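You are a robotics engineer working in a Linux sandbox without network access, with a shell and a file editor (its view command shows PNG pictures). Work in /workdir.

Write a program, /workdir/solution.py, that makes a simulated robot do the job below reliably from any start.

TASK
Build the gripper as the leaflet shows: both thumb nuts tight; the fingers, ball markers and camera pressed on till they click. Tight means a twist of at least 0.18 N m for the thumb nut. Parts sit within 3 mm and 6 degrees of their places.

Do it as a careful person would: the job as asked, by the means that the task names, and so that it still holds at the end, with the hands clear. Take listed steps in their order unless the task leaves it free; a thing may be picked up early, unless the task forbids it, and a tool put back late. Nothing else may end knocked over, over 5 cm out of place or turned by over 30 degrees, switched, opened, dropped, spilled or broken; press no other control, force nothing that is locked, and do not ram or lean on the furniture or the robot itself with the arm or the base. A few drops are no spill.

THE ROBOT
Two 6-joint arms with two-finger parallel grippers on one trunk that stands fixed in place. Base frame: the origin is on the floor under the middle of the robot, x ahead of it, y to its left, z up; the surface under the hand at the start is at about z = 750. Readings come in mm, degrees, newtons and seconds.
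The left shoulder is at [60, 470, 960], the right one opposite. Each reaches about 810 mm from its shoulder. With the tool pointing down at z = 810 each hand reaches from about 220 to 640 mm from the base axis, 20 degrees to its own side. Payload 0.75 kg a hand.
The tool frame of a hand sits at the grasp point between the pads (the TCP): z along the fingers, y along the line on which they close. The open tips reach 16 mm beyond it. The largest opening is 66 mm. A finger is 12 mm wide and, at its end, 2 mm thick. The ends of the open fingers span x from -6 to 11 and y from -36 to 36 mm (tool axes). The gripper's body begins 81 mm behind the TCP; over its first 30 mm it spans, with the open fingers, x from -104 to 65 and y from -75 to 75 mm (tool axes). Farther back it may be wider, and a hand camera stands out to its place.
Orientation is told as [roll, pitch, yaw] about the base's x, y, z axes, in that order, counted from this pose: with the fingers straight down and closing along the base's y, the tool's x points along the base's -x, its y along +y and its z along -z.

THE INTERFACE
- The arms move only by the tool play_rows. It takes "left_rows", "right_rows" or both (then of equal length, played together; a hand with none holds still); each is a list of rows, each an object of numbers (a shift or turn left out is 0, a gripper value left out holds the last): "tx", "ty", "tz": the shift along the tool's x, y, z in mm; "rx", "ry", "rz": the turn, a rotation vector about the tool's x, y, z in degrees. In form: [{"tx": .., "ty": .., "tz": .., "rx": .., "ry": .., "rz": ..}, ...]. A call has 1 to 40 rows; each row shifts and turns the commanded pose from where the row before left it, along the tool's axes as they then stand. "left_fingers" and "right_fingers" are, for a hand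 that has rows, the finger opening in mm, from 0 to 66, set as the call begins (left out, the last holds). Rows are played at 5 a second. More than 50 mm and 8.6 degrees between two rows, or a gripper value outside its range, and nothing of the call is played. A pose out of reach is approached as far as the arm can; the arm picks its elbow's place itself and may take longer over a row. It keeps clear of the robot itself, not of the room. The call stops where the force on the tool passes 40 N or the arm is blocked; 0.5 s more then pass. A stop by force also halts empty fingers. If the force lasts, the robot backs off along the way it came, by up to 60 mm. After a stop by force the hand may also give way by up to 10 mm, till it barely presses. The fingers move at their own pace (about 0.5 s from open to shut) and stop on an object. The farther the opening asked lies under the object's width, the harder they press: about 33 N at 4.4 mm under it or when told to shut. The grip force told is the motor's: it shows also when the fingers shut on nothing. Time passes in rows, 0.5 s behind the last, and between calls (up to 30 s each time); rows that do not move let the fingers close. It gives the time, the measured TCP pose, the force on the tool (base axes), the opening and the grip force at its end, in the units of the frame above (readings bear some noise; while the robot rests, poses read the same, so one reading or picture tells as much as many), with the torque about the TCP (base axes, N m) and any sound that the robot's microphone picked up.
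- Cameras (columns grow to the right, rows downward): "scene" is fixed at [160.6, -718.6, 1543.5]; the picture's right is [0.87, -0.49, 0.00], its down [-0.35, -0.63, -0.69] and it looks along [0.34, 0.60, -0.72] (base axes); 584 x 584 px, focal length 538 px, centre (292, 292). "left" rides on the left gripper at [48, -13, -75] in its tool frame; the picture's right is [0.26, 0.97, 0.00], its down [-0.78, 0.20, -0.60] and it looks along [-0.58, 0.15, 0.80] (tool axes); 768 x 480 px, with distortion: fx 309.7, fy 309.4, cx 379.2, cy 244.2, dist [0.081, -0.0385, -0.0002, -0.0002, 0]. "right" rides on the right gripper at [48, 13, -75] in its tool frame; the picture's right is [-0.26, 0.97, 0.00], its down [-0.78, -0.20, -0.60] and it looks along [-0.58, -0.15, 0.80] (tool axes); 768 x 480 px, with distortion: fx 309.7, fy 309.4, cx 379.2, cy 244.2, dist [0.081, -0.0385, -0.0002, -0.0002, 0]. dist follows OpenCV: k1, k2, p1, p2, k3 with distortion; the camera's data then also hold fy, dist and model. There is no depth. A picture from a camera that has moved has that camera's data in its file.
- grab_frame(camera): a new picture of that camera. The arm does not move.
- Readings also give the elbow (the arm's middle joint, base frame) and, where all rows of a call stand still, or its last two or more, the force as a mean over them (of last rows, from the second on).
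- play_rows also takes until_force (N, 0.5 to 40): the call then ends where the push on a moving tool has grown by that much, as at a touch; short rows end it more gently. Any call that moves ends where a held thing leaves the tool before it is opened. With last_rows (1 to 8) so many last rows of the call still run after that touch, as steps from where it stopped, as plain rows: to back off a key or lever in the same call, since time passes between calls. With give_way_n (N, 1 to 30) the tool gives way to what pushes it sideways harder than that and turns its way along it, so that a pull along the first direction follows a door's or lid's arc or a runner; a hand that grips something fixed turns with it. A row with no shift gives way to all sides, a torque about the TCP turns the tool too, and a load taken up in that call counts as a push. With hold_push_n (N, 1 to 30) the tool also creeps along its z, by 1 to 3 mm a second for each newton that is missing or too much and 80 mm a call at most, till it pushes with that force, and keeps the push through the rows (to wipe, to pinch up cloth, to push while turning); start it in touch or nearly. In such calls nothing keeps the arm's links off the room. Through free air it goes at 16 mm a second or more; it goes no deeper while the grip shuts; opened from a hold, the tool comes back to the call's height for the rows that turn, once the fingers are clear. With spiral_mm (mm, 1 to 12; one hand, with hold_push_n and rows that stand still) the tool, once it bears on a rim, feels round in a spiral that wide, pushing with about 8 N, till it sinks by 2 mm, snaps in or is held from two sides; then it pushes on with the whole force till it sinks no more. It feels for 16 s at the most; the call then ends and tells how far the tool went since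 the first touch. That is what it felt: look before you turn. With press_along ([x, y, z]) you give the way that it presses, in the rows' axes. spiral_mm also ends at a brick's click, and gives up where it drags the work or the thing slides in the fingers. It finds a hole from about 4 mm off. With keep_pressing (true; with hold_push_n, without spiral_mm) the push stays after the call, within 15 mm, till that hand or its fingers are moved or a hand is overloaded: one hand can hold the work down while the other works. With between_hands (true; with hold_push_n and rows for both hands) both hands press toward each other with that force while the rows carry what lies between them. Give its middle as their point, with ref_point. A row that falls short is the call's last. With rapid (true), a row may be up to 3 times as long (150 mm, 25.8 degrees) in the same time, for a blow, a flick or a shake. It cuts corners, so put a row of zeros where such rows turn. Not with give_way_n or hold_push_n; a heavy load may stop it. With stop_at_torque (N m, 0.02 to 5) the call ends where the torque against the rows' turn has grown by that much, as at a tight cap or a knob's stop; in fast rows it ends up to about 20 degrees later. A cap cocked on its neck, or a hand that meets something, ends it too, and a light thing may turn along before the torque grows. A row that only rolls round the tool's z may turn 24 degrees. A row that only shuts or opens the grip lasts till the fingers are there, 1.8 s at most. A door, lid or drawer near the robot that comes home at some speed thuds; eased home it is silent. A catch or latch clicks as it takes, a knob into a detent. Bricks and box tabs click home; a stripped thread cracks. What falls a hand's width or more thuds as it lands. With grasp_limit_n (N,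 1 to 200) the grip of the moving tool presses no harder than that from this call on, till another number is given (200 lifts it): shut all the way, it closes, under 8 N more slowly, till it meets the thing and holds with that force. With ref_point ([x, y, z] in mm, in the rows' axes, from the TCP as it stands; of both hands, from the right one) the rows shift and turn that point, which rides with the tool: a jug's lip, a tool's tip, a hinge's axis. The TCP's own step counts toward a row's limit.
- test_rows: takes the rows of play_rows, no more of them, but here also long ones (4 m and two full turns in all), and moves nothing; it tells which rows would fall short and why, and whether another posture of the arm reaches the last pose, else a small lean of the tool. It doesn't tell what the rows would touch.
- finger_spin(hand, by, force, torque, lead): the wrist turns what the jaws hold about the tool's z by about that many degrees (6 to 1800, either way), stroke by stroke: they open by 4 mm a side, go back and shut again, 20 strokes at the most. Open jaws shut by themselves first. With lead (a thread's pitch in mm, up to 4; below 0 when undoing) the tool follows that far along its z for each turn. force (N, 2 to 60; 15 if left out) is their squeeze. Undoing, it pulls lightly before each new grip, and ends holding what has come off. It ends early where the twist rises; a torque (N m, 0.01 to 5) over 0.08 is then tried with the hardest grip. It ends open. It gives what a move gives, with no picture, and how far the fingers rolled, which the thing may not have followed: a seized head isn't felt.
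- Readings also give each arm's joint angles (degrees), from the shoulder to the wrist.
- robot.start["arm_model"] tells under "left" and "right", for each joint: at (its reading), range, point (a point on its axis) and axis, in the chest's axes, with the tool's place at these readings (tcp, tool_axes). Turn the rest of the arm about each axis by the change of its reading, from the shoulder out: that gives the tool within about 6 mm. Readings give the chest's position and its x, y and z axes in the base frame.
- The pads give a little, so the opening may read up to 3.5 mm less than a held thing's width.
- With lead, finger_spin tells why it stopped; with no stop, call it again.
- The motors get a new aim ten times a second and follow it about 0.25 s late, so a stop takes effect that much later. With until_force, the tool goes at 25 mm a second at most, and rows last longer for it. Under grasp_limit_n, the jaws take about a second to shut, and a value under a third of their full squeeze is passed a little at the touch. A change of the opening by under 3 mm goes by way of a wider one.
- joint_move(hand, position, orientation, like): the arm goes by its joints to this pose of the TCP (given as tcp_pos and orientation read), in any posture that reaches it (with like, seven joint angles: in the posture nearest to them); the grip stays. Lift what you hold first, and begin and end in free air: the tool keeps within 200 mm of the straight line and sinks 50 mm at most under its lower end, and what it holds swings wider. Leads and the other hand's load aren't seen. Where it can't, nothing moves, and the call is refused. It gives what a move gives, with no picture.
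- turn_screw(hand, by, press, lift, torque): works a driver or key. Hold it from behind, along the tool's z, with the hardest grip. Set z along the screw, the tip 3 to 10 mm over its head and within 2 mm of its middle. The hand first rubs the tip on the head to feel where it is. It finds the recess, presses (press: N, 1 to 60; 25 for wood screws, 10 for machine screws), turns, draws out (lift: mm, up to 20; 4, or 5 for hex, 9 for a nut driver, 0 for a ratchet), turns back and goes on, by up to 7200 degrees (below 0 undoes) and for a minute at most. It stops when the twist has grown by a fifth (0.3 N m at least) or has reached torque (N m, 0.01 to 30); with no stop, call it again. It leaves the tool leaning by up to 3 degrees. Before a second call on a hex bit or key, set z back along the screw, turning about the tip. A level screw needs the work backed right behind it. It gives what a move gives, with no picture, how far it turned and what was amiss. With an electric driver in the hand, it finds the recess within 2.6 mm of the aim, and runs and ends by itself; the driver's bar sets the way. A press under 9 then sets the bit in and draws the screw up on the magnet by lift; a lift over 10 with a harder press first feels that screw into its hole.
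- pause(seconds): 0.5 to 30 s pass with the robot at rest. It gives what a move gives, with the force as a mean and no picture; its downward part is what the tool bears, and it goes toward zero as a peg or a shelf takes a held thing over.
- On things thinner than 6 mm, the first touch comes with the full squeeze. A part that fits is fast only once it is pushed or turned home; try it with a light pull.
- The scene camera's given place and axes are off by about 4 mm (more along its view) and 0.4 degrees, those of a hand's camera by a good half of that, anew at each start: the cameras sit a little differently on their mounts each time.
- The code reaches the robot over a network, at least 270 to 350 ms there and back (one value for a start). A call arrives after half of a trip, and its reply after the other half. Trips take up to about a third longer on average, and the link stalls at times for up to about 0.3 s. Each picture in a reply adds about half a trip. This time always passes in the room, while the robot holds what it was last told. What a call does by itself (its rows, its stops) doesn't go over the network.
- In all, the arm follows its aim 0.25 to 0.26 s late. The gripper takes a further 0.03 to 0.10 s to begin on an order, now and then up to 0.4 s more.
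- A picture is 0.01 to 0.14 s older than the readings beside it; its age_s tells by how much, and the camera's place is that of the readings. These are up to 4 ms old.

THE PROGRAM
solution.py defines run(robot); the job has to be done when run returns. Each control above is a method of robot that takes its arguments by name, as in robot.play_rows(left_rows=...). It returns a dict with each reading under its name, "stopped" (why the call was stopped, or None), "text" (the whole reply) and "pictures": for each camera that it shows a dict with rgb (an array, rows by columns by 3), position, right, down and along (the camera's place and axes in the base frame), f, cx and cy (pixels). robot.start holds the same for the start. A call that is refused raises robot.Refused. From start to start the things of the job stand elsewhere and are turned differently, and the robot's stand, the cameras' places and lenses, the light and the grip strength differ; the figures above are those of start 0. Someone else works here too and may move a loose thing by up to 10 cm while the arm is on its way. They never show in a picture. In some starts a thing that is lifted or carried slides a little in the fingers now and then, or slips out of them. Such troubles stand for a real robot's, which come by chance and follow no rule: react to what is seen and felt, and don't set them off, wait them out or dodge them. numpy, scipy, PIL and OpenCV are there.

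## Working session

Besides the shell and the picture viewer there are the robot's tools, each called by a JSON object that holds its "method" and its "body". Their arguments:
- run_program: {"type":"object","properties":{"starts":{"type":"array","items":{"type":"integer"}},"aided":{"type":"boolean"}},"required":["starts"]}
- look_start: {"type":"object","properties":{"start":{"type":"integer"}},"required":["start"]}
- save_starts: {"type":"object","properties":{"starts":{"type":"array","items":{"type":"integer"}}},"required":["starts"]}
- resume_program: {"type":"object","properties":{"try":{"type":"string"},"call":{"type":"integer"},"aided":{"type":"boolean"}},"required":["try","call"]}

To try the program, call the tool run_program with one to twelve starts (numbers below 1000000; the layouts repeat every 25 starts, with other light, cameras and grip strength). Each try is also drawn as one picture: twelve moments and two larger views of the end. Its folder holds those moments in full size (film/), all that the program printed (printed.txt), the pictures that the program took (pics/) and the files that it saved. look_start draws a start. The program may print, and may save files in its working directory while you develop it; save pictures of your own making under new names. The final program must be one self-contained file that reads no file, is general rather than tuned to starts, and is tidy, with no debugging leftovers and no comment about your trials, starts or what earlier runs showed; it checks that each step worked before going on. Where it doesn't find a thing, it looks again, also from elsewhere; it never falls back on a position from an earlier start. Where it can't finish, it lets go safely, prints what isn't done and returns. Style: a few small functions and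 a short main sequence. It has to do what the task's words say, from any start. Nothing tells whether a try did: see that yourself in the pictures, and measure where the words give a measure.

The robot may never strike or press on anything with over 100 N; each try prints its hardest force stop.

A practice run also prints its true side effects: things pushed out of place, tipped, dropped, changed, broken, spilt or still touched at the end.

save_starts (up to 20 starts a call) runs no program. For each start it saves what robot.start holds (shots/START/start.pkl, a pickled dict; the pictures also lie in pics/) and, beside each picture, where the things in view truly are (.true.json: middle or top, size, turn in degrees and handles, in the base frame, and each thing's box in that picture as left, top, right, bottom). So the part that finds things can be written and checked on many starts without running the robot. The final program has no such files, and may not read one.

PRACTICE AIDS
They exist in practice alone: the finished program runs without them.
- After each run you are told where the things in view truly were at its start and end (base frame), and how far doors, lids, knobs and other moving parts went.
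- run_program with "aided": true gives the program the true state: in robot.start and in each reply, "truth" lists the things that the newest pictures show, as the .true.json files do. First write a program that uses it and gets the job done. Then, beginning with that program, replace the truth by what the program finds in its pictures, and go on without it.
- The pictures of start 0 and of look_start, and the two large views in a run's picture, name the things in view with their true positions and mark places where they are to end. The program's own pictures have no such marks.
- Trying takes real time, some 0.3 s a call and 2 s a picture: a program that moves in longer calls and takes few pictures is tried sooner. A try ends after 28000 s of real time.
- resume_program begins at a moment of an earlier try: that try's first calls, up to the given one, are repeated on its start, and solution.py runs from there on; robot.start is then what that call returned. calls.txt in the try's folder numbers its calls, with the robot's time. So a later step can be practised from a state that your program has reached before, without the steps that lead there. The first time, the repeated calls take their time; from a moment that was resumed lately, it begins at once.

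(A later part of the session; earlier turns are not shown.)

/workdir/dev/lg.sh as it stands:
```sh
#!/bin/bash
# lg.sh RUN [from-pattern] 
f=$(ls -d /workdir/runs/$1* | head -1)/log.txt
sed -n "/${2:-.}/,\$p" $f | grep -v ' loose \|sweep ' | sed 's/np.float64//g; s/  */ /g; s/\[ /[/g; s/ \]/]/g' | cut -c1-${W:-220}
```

View /workdir/tmp/a.png

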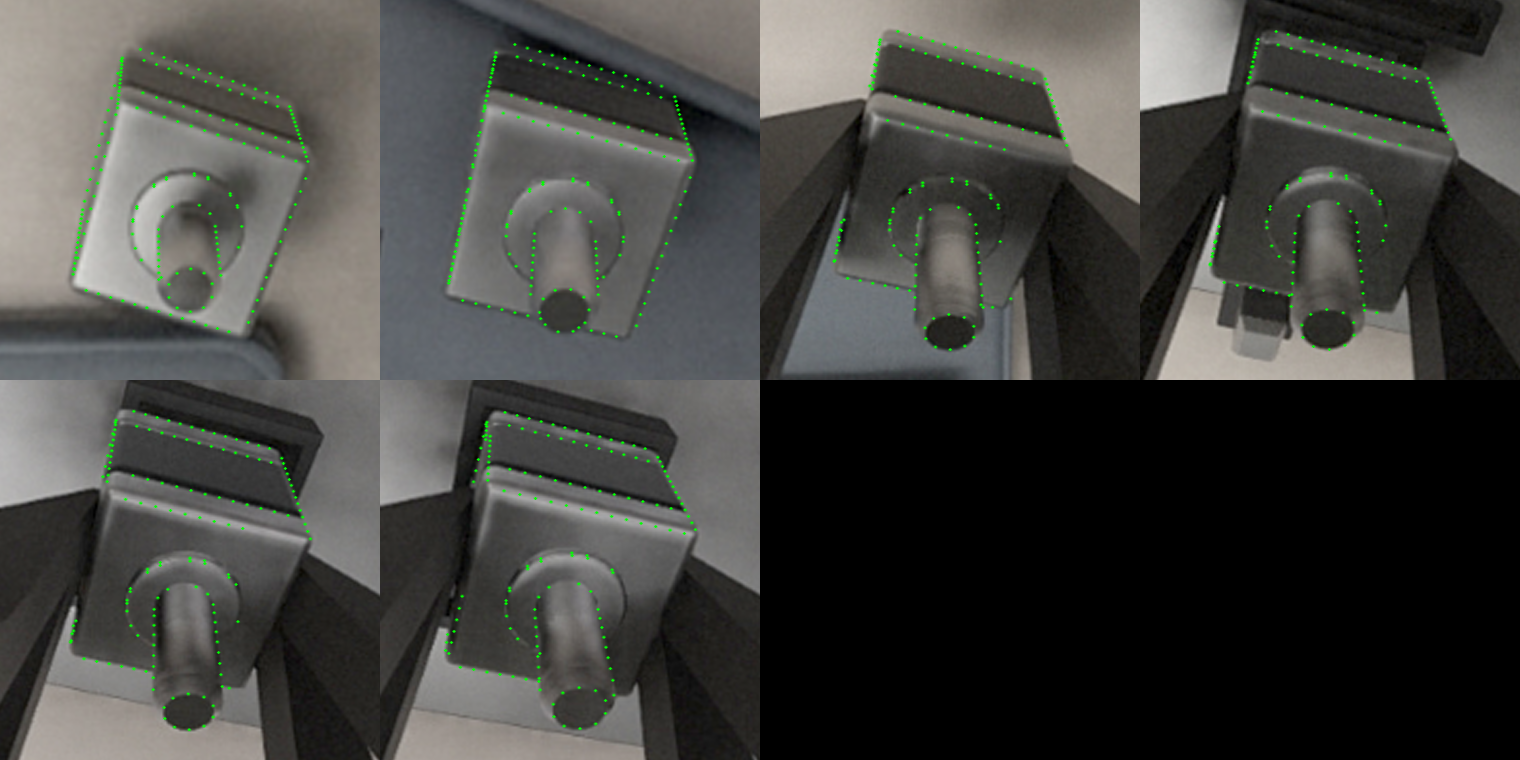

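{"method": "resume_program", "body": {"try": "014_start12", "call": 243, "aided": true}}

```text
start 12: the program ran to its end; ended at 719 s after 42 calls; force stops 0; side effects: grip board is still touched; picture: runs/015_start12/film.png
truly, at the start (base frame, mm): gripper base middle [535.0, 38.0, 789.0], turned -86.0 degrees; stepper motor middle [431.0, 426.0, 781.0], turned -7.0 degrees; driver board middle [436.0, 347.0, 769.0], turned -103.0 degrees; guide deck middle [597.0, 350.0, 774.0], turned -103.0 degrees; brass pinion middle [496.0, -240.0, 762.0], turned -127.0 degrees; slotted cover middle [517.0, 369.0, 769.0], turned -103.0 degrees; toothed rack middle [511.0, -397.0, 774.0], turned 21.0 degrees; toothed rack middle [603.0, -194.0, 770.0], turned 13.0 degrees; thumb nut middle [572.0, -355.0, 761.0], turned 39.0 degrees; thumb nut middle [462.0, -469.0, 761.0], turned -145.0 degrees; gripper finger middle [677.0, -289.0, 781.0], turned 7.0 degrees; gripper finger middle [401.0, -181.0, 781.0], turned 37.0 degrees; ball marker middle [404.0, -1.0, 775.0], turned 137.0 degrees; wrist camera middle [487.0, -309.0, 772.0], turned -148.0 degrees; finger tray middle [535.0, -380.0, 756.0], turned -90.0 degrees; motor tray middle [521.0, 368.0, 758.0], turned -103.0 degrees
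truly, at the end (base frame, mm): gripper base middle [272.0, -29.0, 789.0], turned -89.0 degrees; stepper motor middle [271.0, -29.0, 789.0], turned 1.0 degrees; driver board middle [298.0, -31.0, 814.0], turned 91.0 degrees; guide deck middle [596.0, 350.0, 774.0], turned -103.0 degrees; brass pinion middle [496.0, -240.0, 762.0], turned -127.0 degrees; slotted cover middle [516.0, 369.0, 769.0], turned -103.0 degrees; toothed rack middle [511.0, -397.0, 774.0], turned 21.0 degrees; toothed rack middle [603.0, -194.0, 770.0], turned 13.0 degrees; thumb nut middle [572.0, -355.0, 761.0], turned 39.0 degrees; thumb nut middle [462.0, -469.0, 761.0], turned -145.0 degrees; gripper finger middle [677.0, -289.0, 781.0], turned 7.0 degrees; gripper finger middle [401.0, -181.0, 781.0], turned 37.0 degrees; ball marker middle [404.0, -1.0, 775.0], turned 137.0 degrees; ball marker middle [586.0, -561.0, 775.0], turned -46.0 degrees; wrist camera middle [487.0, -309.0, 772.0], turned -148.0 degrees; finger tray middle [535.0, -380.0, 756.0], turned -90.0 degrees
truly, parts that move: table scale tare button slides from 0 (shut) to 2 (open) mm: -0 at the start, -0 to -0 on the way, -0 at the end; test lamp switch turns from -7 (shut) to 7 (open) degrees: 7 at the start, 7 to 7 on the way, 7 at the end
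```

```bash
cd /workdir; W=420 dev/lg.sh 015 | grep -v creep
```

```text
244|0 load driver board [0.84] [-0.03 -0.01 0.01 0.01 -0.01 0.01] gap 48.6
244|0 base left 0.61 [0.26 0.01 -0.07 -0.06 0.01 0.01] 0.1
244|0 base left 0.62 [0.25 0.01 -0.07 -0.05 0.01 0.01] 0.1
247|585 TRIAL (0, 1.5) [-0.9 0.88 10.99 -0.03 0.2 0.08]
248|602 > play_rows None the left tool went since the first touch: [3.2, 9.3, 0.2]
248|602 AFTER [-8.47 4.55 10.94 -0.21 -1.44 -4.15] [-8.8, 7.6, 13.2]
251|604 load driver board [0.87] [-0.08 -0.01 0.01 -0.01 -0.24 0.03] gap 48.6
251|604 base left 0.59 [0.68 0.11 0.98 -0.02 -0.25 0.13] 4.2
251|604 base left 0.59 [0.69 0.1 0.97 -0.02 -0.27 0.13] 4.2
254|611 TRIAL (0, -1.5) [0.53 -2.52 9.86 -0.07 0.1 0.01]
255|624 > play_rows stopped in row 2 (left hand): it sank and bears again, or is held from two sides; the commanded pose is now the measured one the left tool went since the first touch: [0.2, 5.4, -10.3] / stopped in row 2 (left hand): it sank and bears again, or is held from two sides; the commanded pose is now the measured one
255|624 AFTER [-3.32 -1.96 -0.57 0.36 -1.93 -0.09] [-1.9, 3.7, 0.4]
258|627 load driver board [0.84] [0.04 0.02 -0.03 0.02 0.23 0.01] gap 48.6
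258|627 base left 0.69 [-2.68 -1.33 -0.33 -0.02 -0.03 -0.02] 4.9
261|633 TRIAL (1.5, 0) [-0.02 -1.8 12.48 -0.25 0.2 -0.29]
262|651 > play_rows None the left tool went since the first touch: [-0.1, 0.8, -1.1]
262|651 AFTER [2.92 -0.77 9.74 1.31 -2.76 -0.49] [-0.8, 5.5, 10.0]
265|654 load driver board [0.86] [0.03 0.03 -0.02 -0. 0.1 -0.05] gap 48.6
265|654 base left 0.64 [-0.07 -0.79 -0.53 -0. -0.08 0.04] 1.4
268|660 TRIAL (-1.5, 1.5) [-1.16 0.84 11.1 -0.08 -0.17 -0.1]
269|667 > play_rows stopped in row 2 (left hand): it sank and bears again, or is held from two sides; the commanded pose is now the measured one the left tool went since the first touch: [-1.3, 1.1, -10.4] / stopped in row 2 (left hand): it sank and bears again, or is held from two sides; the commanded pose is now the measured one
269|667 AFTER [-1.45 -0.16 0.81 0.41 -1.61 -0.24] [-3.2, 3.9, 0.0]
272|671 load driver board [0.88] [-0.01 0.01 -0.04 0. 0.14 0.03] gap 48.6
272|671 base left 0.65 [-0.75 -0.2 -0.38 0.01 -0.04 0.02] 0.8
275|677 TRIAL (2, -2.5) [2.96 -2.84 11.05 -0. -0.12 -0.12]
276|694 > play_rows None the left tool went since the first touch: [0.4, 0.7, -1.3]
276|694 AFTER [4.89 -1.34 9.83 1.94 -3.08 -0.55] [5.3, -0.2, 8.7]
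279|697 load driver board [0.81] [0.06 0.14 -0.34 -0.03 2.21 -0.14] gap 48.6
279|697 base left 0.32 [-1.17 -0.92 0.1 0. 0.07 0.4] 1.7
279|697 base left 0.65 [-1.11 -3.88 0.08 -0.09 0.07 0.19] 5.1
282|703 TRIAL (0, 0) [0.63 -1.41 11.45 0.05 0.04 -0.27]
283|716 > play_rows stopped in row 2 (left hand): it sank and bears again, or is held from two sides; the commanded pose is now the measured one the left tool went since the first touch: [-0.4, 4.5, -10.1] / stopped in row 2 (left hand): it sank and bears again, or is held from two sides; the commanded pose is now the measured one
283|716 AFTER [-2.02 -1.29 0.98 0.98 -2.22 -0.19] [-2.2, 4.2, 0.8]
```

```bash
cd /workdir; ls; wc -l src/*.py dev/*.py; cat src/a_geom.py src/b_shape.py src/c_parts.py
```

```text
dev
log.txt
pics
runs
shots
solution.py
src
start0
tmp
    84 src/a_geom.py
   129 src/b_shape.py
   169 src/c_parts.py
   150 src/d_see.py
   212 src/e_find.py
   151 src/f_arm.py
    90 src/g_hand.py
   195 src/h_plan.py
   211 src/i_bench.py
   198 src/j_moves.py
   131 src/k_build.py
    29 dev/base0.py
     6 dev/build.py
    10 dev/cal1.py
    31 dev/cal2.py
    27 dev/crops.py
    11 dev/ed.py
    39 dev/env.py
    18 dev/env0.py
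    16 dev/f1.py
    25 dev/fd.py
     8 dev/fit1.py
     6 dev/fit2.py
    56 dev/fitdim.py
    16 dev/h1.py
    11 dev/h2.py
    57 dev/harness.py
     8 dev/k.py
    11 dev/k2.py
    34 dev/kin.py
    17 dev/kin0.py
    17 dev/kp.py
     9 dev/l2.py
     8 dev/l3.py
    17 dev/lay.py
    18 dev/leaf.py
    68 dev/models0.py
    57 dev/old_arm.py
     3 dev/p1.py
    20 dev/p2.py
     3 dev/r1.py
    12 dev/t1.py
    26 dev/t2.py
  2414 total
import functools
import itertools
import math

import cv2
import numpy as np
from scipy.spatial.transform import Rotation

# ---------------------------------------------------------------- poses (4 x 4 matrices; mm and degrees)


def shift(x=0.0, y=0.0, z=0.0):
    pose = np.eye(4)
    pose[:3, 3] = x, y, z
    return pose


def turn(x=0.0, y=0.0, z=0.0):
    pose = np.eye(4)
    pose[:3, :3] = cv2.Rodrigues(np.radians([x, y, z], dtype=float))[0]
    return pose


def inv(pose):
    out = np.eye(4)
    out[:3, :3] = pose[:3, :3].T
    out[:3, 3] = -pose[:3, :3].T @ pose[:3, 3]
    return out


def apply(pose, points):
    return np.asarray(points, float) @ pose[:3, :3].T + pose[:3, 3]


def rotvec(pose):
    return Rotation.from_matrix(pose[:3, :3]).as_rotvec(degrees=True)


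def twist(pose):
    return np.r_[pose[:3, 3], rotvec(pose)]


def untwist(six):
    return shift(*six[:3]) @ turn(*six[3:])


def norm(vector):
    return float(np.linalg.norm(vector))


def heading(vector):
    return math.degrees(math.atan2(vector[1], vector[0]))


def acos(cosine):
    return math.degrees(math.acos(min(1.0, max(-1.0, cosine))))


def wrap(angle, period=360.0):
    return (angle + period / 2) % period - period / 2


def gap_between(a, b):
    """Distance and angle between two poses."""
    step = twist(inv(a) @ b)
    return norm(step[:3]), norm(step[3:])


def blend(a, b, part):
    return a @ untwist(twist(inv(a) @ b) * part)


def distant(points, spacing):
    """Some of the points, no two of them nearer than the spacing."""
    kept = []
    for point in points:
        if all(norm(point - other) > spacing for other in kept):
            kept.append(point)
    return kept


DOWN = turn(y=180)
TABLE = 750.0

# ---------------------------------------------------------------- shapes

CORNER, ROUND, RIM = range(3)
PAINTS = ("metal", "black", "white", "brass", "orange", "red", "blue", "green")


class Shape:
    """A rigid thing: convex solids that hide what is behind them, and the edges that a camera sees."""

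    def __init__(self, pitch=2.5):
        self.pitch, self.edges, self.spots, self.solids, self.blocks = pitch, [], [], [], []

    def edge(self, point, tangent, face_a, face_b, radius, paint, weight, kind=CORNER):
        if weight:
            self.edges.append((*point, *tangent, *face_a, *face_b, radius, PAINTS.index(paint), weight, kind))

    def line(self, start, end, face_a, face_b, radius, paint, weight, kind=CORNER):
        start, end = np.array(start, float), np.array(end, float)
        count = max(1, round(norm(end - start) / self.pitch))
        for part in (np.arange(count) + 0.5) / count:
            self.edge(start + part * (end - start), (end - start) / norm(end - start),
                      face_a, face_b, radius, paint, weight, kind)

    def circle(self, x, y, z, radius, up, out, paint, weight, kind=CORNER):
        for angle in np.linspace(0, 2 * np.pi, max(10, round(2 * np.pi * radius / self.pitch)), endpoint=False):
            c, s = np.cos(angle), np.sin(angle)
            self.edge((x + radius * c, y + radius * s, z), (-s, c, 0), (0, 0, up), (out * c, out * s, 0),
                      0, paint, weight, kind)

    def solid(self, low, high, round_sides=False, radius=0.0):
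        low, high = np.array(low, float), np.array(high, float)
        middle, half = (low + high) / 2, (high - low) / 2
        ways = np.r_[np.eye(3), np.array([[1, 1, 0], [1, -1, 0]]) / np.sqrt(2)]
        reach = np.r_[half, [half[0] if round_sides else (half[0] + half[1]) / np.sqrt(2)] * 2]
        core = reach * np.where(round_sides, (0.92, 0.92, 1, 0.92, 0.92), 1) - 0.35 - 0.6 * radius
        self.solids.append(np.c_[ways, ways @ middle, reach, np.maximum(core, 0.1)])
        self.blocks.append((*middle, *half, round_sides))

    def box(self, xs, ys, zs, paint, radius=0.0, weight=1.0, foot=1.0, spots=True):
        low, high = np.array([xs, ys, zs], float).T
        self.solid(low, high, radius=radius)
        for a, b, c in ((0, 1, 2), (1, 2, 0), (2, 0, 1)):
            for side_b, side_c in itertools.product((-1, 1), repeat=2):
                face_b, face_c = side_b * np.eye(3)[b], side_c * np.eye(3)[c]
                middle = (low + high) / 2 + (face_b + face_c) * ((high - low) / 2 - radius)
                along = np.eye(3)[a] * ((high - low)[a] / 2 - radius)
                share = foot if (face_b + face_c)[2] < 0 else 1
                self.line(middle - along, middle + along, face_b, face_c, radius, paint, weight * share)
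            if spots:
                steps = [np.linspace(-1, 1, 2 * max(2, int((high - low)[k] / 12)) + 1)[1::2] for k in (b, c)]
                for side, u, v in itertools.product((-1, 1), *steps):
                    unit = side * np.eye(3)[a] + u * np.eye(3)[b] + v * np.eye(3)[c]
                    self.spot((low + high) / 2 + unit * (high - low) / 2, side * np.eye(3)[a], paint)

    def spot(self, point, face, paint):
        self.spots.append((*point, *face, PAINTS.index(paint)))

    def rod(self, x, y, zs, radius, paint, weight=1.0, top=1.0, foot=1.0):
        self.solid((x - radius, y - radius, zs[0]), (x + radius, y + radius, zs[1]), True)
        self.circle(x, y, zs[1], radius, 1, 1, paint, weight * top)
        self.circle(x, y, zs[0], radius, -1, 1, paint, weight * foot)
        for ends in (zs, zs[::-1]):
            self.line((x, y, ends[0]), (x, y, ends[1]), (0, 0, 0), (0, 0, 0), radius, paint, weight, ROUND)
        for angle in np.arange(8) * np.pi / 4:
            out = np.array([np.cos(angle), np.sin(angle), 0])
            self.spot((x, y, zs[1]) + 0.75 * radius * out, (0, 0, 1), paint)
            self.spot((x, y, zs[0]) + 0.75 * radius * out, (0, 0, -1), paint)
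            self.spot((x, y, np.mean(zs)) + radius * out, out, paint)

    def peg(self, x, y, zs, radius, tip, paint, weight=1.0):
        """A rod whose last 3 mm taper to the radius `tip`."""
        self.rod(x, y, (zs[0], zs[1] - 3), radius, paint, weight, top=0)
        self.solid((x - tip, y - tip, zs[1] - 3), (x + tip, y + tip, zs[1]), True)
        self.circle(x, y, zs[1], tip, 1, 1, paint, weight)

    def square_peg(self, x, y, zs, half, tip, paint):
        self.box((x - half, x + half), (y - half, y + half), (zs[0], zs[1] - 3), paint, 0.5)
        self.box((x - tip, x + tip), (y - tip, y + tip), (zs[1] - 0.6, zs[1]), paint, foot=0, spots=False)

    def ball(self, z, radius, paint, weight=1.0):
        self.solid(np.array([0, 0, z]) - 0.72 * radius, np.array([0, 0, z]) + 0.72 * radius, True)
        for way in ball_directions(40):
            self.edge((0, 0, z), way, (0, 0, 0), (0, 0, 0), radius, paint, 0.6 * weight, ROUND)
        for way in ball_directions(16):
            self.spot((0, 0, z) + radius * way, way, paint)

    def hole(self, x, y, z, radius, paint, weight=1.0, up=1):
        self.circle(x, y, z, radius, up, -1, paint, weight, RIM)

    def window(self, xs, ys, z, paint, weight=1.0, up=1):
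        for k, inward in ((0, 1), (1, -1)):
            self.line((xs[k], ys[0], z), (xs[k], ys[1], z), (0, 0, up), (inward, 0, 0), 0, paint, weight, RIM)
            self.line((xs[0], ys[k], z), (xs[1], ys[k], z), (0, 0, up), (0, inward, 0), 0, paint, weight, RIM)

    def finish(self):
        """Pack the lists into arrays and drop edges that lie flat against another solid."""
        self.edges, self.spots, self.solids, self.blocks = map(np.array, (self.edges, self.spots, self.solids, self.blocks))
        point, face_a, face_b, radius = self.edges[:, :3], self.edges[:, 6:9], self.edges[:, 9:12], self.edges[:, 12:13]
        corner = point + radius * (face_a + face_b)
        a, b = self.inside(corner + 0.2 * (face_a - face_b)), self.inside(corner + 0.2 * (face_b - face_a))
        both = self.inside(corner + 0.2 * (face_a + face_b))
        seam = (self.edges[:, 15] == CORNER) & (((a | b) & ~both) | (a & b))
        self.edges = self.edges[~seam]
        self.low = (self.blocks[:, :3] - self.blocks[:, 3:6]).min(0)
        self.high = (self.blocks[:, :3] + self.blocks[:, 3:6]).max(0)
        self.middle, self.size = (self.low + self.high) / 2, norm(self.high - self.low)
        return self

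    def inside(self, points):
        along = np.einsum("nk,spk->nsp", points, self.solids[..., :3]) - self.solids[..., 3]
        return (np.abs(along) < self.solids[..., 4]).all(2).any(1)

    def hides(self, points, eye):
        """Which points (own axes) lie behind a solid, as seen from `eye`."""
        ways = self.solids[..., :3].reshape(-1, 3)
        start = ways @ eye - self.solids[..., 3].ravel()
        reach = self.solids[..., 5].ravel()
        rate = 1 / ((points - eye) @ ways.T + 1e-9)
        middle, half = (-start * rate).reshape(len(points), -1, 5), np.abs(reach * rate).reshape(len(points), -1, 5)
        enter, leave = (middle - half).max(2), (middle + half).min(2)
        return ((enter < leave) & (enter < 0.997) & (leave > 0)).any(1)


def ball_directions(count):
    height = 1 - (2 * np.arange(count) + 1) / count
    angle = 2.39996 * np.arange(count)
    return np.c_[np.sqrt(1 - height ** 2) * np.cos(angle), np.sqrt(1 - height ** 2) * np.sin(angle), height]



# ---------------------------------------------------------------- the parts (z = 0 is each one's underside)


def base_shape():
    shape = Shape(4)
    shape.box((-105, 105), (-60, 60), (0, 10), "metal", 2.3, weight=0.6, foot=0.6)
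    for k in (-1, 1):
        shape.box((75 * k - 9.65, 75 * k + 9.65), (-27.7, 27.7), (10, 43.5), "black", 1)
        shape.peg(75 * k, 0, (43.5, 75), 2.85, 2, "metal")
        shape.rod(50 * k, 47, (10, 13.2), 8.95, "black")
        shape.peg(50 * k, 47, (13.2, 24.5), 3.5, 2.65, "metal")
        for y, out_x, out_y, in_x, in_y in ((0, 17.7, 17.7, 14.8, 14.8), (23.45, 28.4, 5.05, 25.5, 2.15)):
            shape.box((-out_x, out_x), sorted((y + k * in_y, y + k * out_y)), (10, 20.5), "black")
            shape.box(sorted((k * in_x, k * out_x)), (y - in_y, y + in_y), (10, 20.5), "black")
    shape.box((-9, 9), (-55, -37), (10, 27.9), "black", 1)
    shape.square_peg(0, -46, (27.9, 42), 5.15, 3.55, "metal")
    return shape.finish()


def motor_shape():
    shape = Shape()
    shape.box((-14.1, 14.1), (-14.1, 14.1), (0, 29.6), "metal", 2, spots=False)
    shape.rod(0, 0, (29.6, 31.4), 8, "metal", 0.6)
    shape.peg(0, 0, (31.4, 54), 4.2, 3, "metal")
    for side in (turn(z=angle) for angle in (0, 90, 180, 270)):
        shape.line(*apply(side, [(14.1, -12, 24), (14.1, 12, 24)]), side[:3, 0], (0, 0, 1), 0, "black", 1, RIM)
        for y, z in itertools.product((-8, 0, 8), (9, 18)):
            shape.spot(apply(side, (14.1, y, z)), side[:3, 0], "black")
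    return shape.finish()


def board_shape():
    shape = Shape()
    shape.box((-25, 25), (-1.5, 1.5), (0, 30), "green")
    return shape.finish()


def deck_shape():
    shape = Shape(4)
    shape.box((-85, 85), (-28, 28), (0, 6.2), "blue")
    for k in (-1, 1):
        shape.box(sorted((50.1 * k, 85 * k)), (-28, 28), (6.2, 17), "blue")
        shape.box((-50.1, 50.1), sorted((24.35 * k, 28 * k)), (6.2, 17), "blue")
        shape.box(sorted((17.3 * k, 50.1 * k)), (-9.05, 9.05), (6.2, 17), "blue")
        shape.hole(75 * k, 0, 17, 3.7, "metal")
    shape.hole(0, 0, 6.2, 5.2, "metal")
    shape.finish()
    shape.edges[(np.abs(shape.edges[:, :2]) < (60, 26)).all(1), 13] = PAINTS.index("metal")
    return shape


def pinion_shape():
    shape = Shape()
    shape.rod(0, 0, (0, 10), 12, "brass", 0.4)
    shape.rod(0, 0, (10, 24), 7, "brass")
    shape.hole(0, 0, 24, 4.2, "metal")
    shape.finish()
    shape.edges[shape.edges[:, 2] > 10.1, 13] = PAINTS.index("metal")
    return shape


def rack_shape():
    shape = Shape()
    shape.box((-30, 30), (-5.3, 6), (0, 10), "white")
    shape.box((-25.4, -14.6), (-5.6, 5.6), (10, 26), "white", 0.5)
    shape.square_peg(-20, 0, (26, 41), 4.2, 3, "white")
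    return shape.finish()


def cover_shape():
    shape = Shape(4)
    shape.box((-85, 85), (-28, 28), (0, 7), "metal")
    shape.hole(0, 0, 7, 7.7, "metal")
    for k in (-1, 1):
        shape.hole(75 * k, 0, 7, 3.65, "metal")
        shape.window(sorted((9 * k, 47 * k)), sorted((-10.15 * k, -24.55 * k)), 7, "metal")
    return shape.finish()


def nut_shape():
    shape = Shape()
    shape.rod(0, 0, (0, 14), 12.8, "brass")
    shape.hole(0, 0, 14, 3.25, "metal")
    shape.hole(0, 0, 0, 3.25, "metal", up=-1)
    return shape.finish()


def finger_shape():
    shape = Shape()
    shape.box((-8, 8), (-27, 8), (0, 22), "orange", 0.5)
    shape.box((-6, 6), (-27, -7.6), (22, 62), "orange", 1)
    shape.box((6, 8.3), (-26.3, -8.3), (37, 61.3), "black", 0.5)
    return shape.finish()


def marker_shape():
    shape = Shape()
    shape.rod(0, 0, (0, 30), 7.85, "black")
    shape.rod(0, 0, (30, 37), 2.5, "black", 0.5, top=0)
    shape.ball(43, 7.9, "white")
    return shape.finish()


def camera_shape():
    shape = Shape()
    shape.box((-16.9, 16.9), (-11.95, 11.95), (0, 29.8), "red", 1)
    shape.rod(0, 0, (29.8, 36), 7.8, "black")
    shape.hole(0, 0, 36, 5.45, "metal")
    return shape.finish()


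def leaflet_shape():
    """The leaflet's sheet and the prop behind it; z is toward the reader."""
    shape = Shape(100)
    for depth, low, high in ((20, 0, 297), (80, -20, 170), (160, -60, 80)):
        shape.box((-210, 210), (max(low, 0), high), (-depth, 0), "white", spots=False)
    return shape.finish()


class Kind:
    """A sort of part.

    turns: how often it looks the same in a full turn (0: it is round). grips: (point, closing way, width).
    falls: turns that bring it to its other ways of lying. wobble: how far (mm, degrees) it may lie off the bare table.
    """

    def __init__(self, name, shape, paint, turns, grips, falls=(), wobble=(2.5, 0.7)):
        self.name, self.shape, self.paint, self.turns = name, shape, paint, turns
        self.grips, self.falls, self.wobble = grips, falls, wobble
        self.spacing, self.detail = (45, 55) if shape.size < 100 else (80, 85)
        self.yields = ((0, -12, 12, -24, 24), (0, -8, 8)) if shape.size < 100 else ((0,), (0, -5, 5, -10, 10))


SIDEWAYS, ENDWAYS, OVER = [(90, 0, 0), (-90, 0, 0)], [(0, 90, 0), (0, -90, 0)], [(180, 0, 0)]
BASE = Kind("base", base_shape(), "black", 1, [((0, 0, 19.5), 0, 35.4), ((0, 5.4, 19.5), 90, 46.2)], wobble=(1, 0.5))
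MOTOR = Kind("motor", motor_shape(), "black", 4, [((0, 0, 22), 0, 28)], SIDEWAYS[:1])
BOARD = Kind("driver board", board_shape(), "green", 2, [((0, 0, 22), 0, 50)], SIDEWAYS[:1], (4, 3))
DECK = Kind("deck", deck_shape(), "blue", 2, [((0, 0, 11), 90, 56)], SIDEWAYS[:1] + OVER, (11, 8))
PINION = Kind("pinion", pinion_shape(), "brass", 0, [((0, 0, 20), 0, 14)], [(90, 0, 0), (110, 0, 0)] + OVER)
RACK = Kind("rack", rack_shape(), "white", 1, [((-20, 0, 21), 90, 11.5), ((-20, 0, 21), 0, 11)], SIDEWAYS)
COVER = Kind("cover", cover_shape(), "metal", 2, [((0, 0, 9), 90, 56)], OVER, (13, 5))
NUT = Kind("thumb nut", nut_shape(), "brass", 0, [((0, 0, 11), 0, 26)], SIDEWAYS[:1])
FINGER = Kind("finger", finger_shape(), "orange", 1,
              [((0, -1, 18), 0, 16), ((1.15, -17.3, 48), 0, 14.3), ((0, -17.3, 42), 90, 19.4)], SIDEWAYS[:1] + ENDWAYS)
MARKER = Kind("ball marker", marker_shape(), "black", 0, [((0, 0, 23), 0, 16)], SIDEWAYS[:1])
CAMERA = Kind("camera", camera_shape(), "red", 2, [((0, 0, 22), 0, 34), ((0, 0, 22), 90, 24)], SIDEWAYS[:1] + ENDWAYS[:1] + OVER)
PARTS = (MOTOR, BOARD, DECK, PINION, RACK, COVER, NUT, FINGER, MARKER, CAMERA)
LEAFLET = Kind("leaflet", leaflet_shape(), "white", 1, [])
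LEAFLET_PRINT = [(-200, 73, 270, 290), (60, 182, 8, 72), (-85, 0, 18, 70), (-190, -135, 12, 60),
                 *[(u - 30, u + 30, v - 22, v + 22) for u in range(-160, 161, 80) for v in (128, 218)]]


class Step:
    """One part of the leaflet: its place on the base, how deep it slides on, and from how high it must come."""

    def __init__(self, kind, place, depth, rise=0.0, finish=None):
        self.kind, self.place, self.depth, self.rise, self.finish = kind, place, depth, max(depth, rise), finish


HALVES = (turn(z=0), turn(z=180))
STEPS = [Step(MOTOR, shift(z=10), 10.5), Step(BOARD, shift(0, 23.45, 10), 10.5, 12), Step(DECK, shift(z=44), 33),
         Step(PINION, shift(z=50), 14),
         *[Step(RACK, half @ shift(-8, 17.4, 50), 11) for half in HALVES],
         Step(COVER, shift(z=61), 16, 30),
         *[Step(NUT, half @ shift(75, 0, 68), 9, finish="screw") for half in HALVES],
         *[Step(FINGER, half @ shift(-28, 17.4, 76), 15, finish="click") for half in HALVES],
         *[Step(MARKER, shift(x, 47, 13.2), 11.5, finish="click") for x in (-50, 50)],
         Step(CAMERA, shift(0, -46, 28), 14, finish="click")]
```

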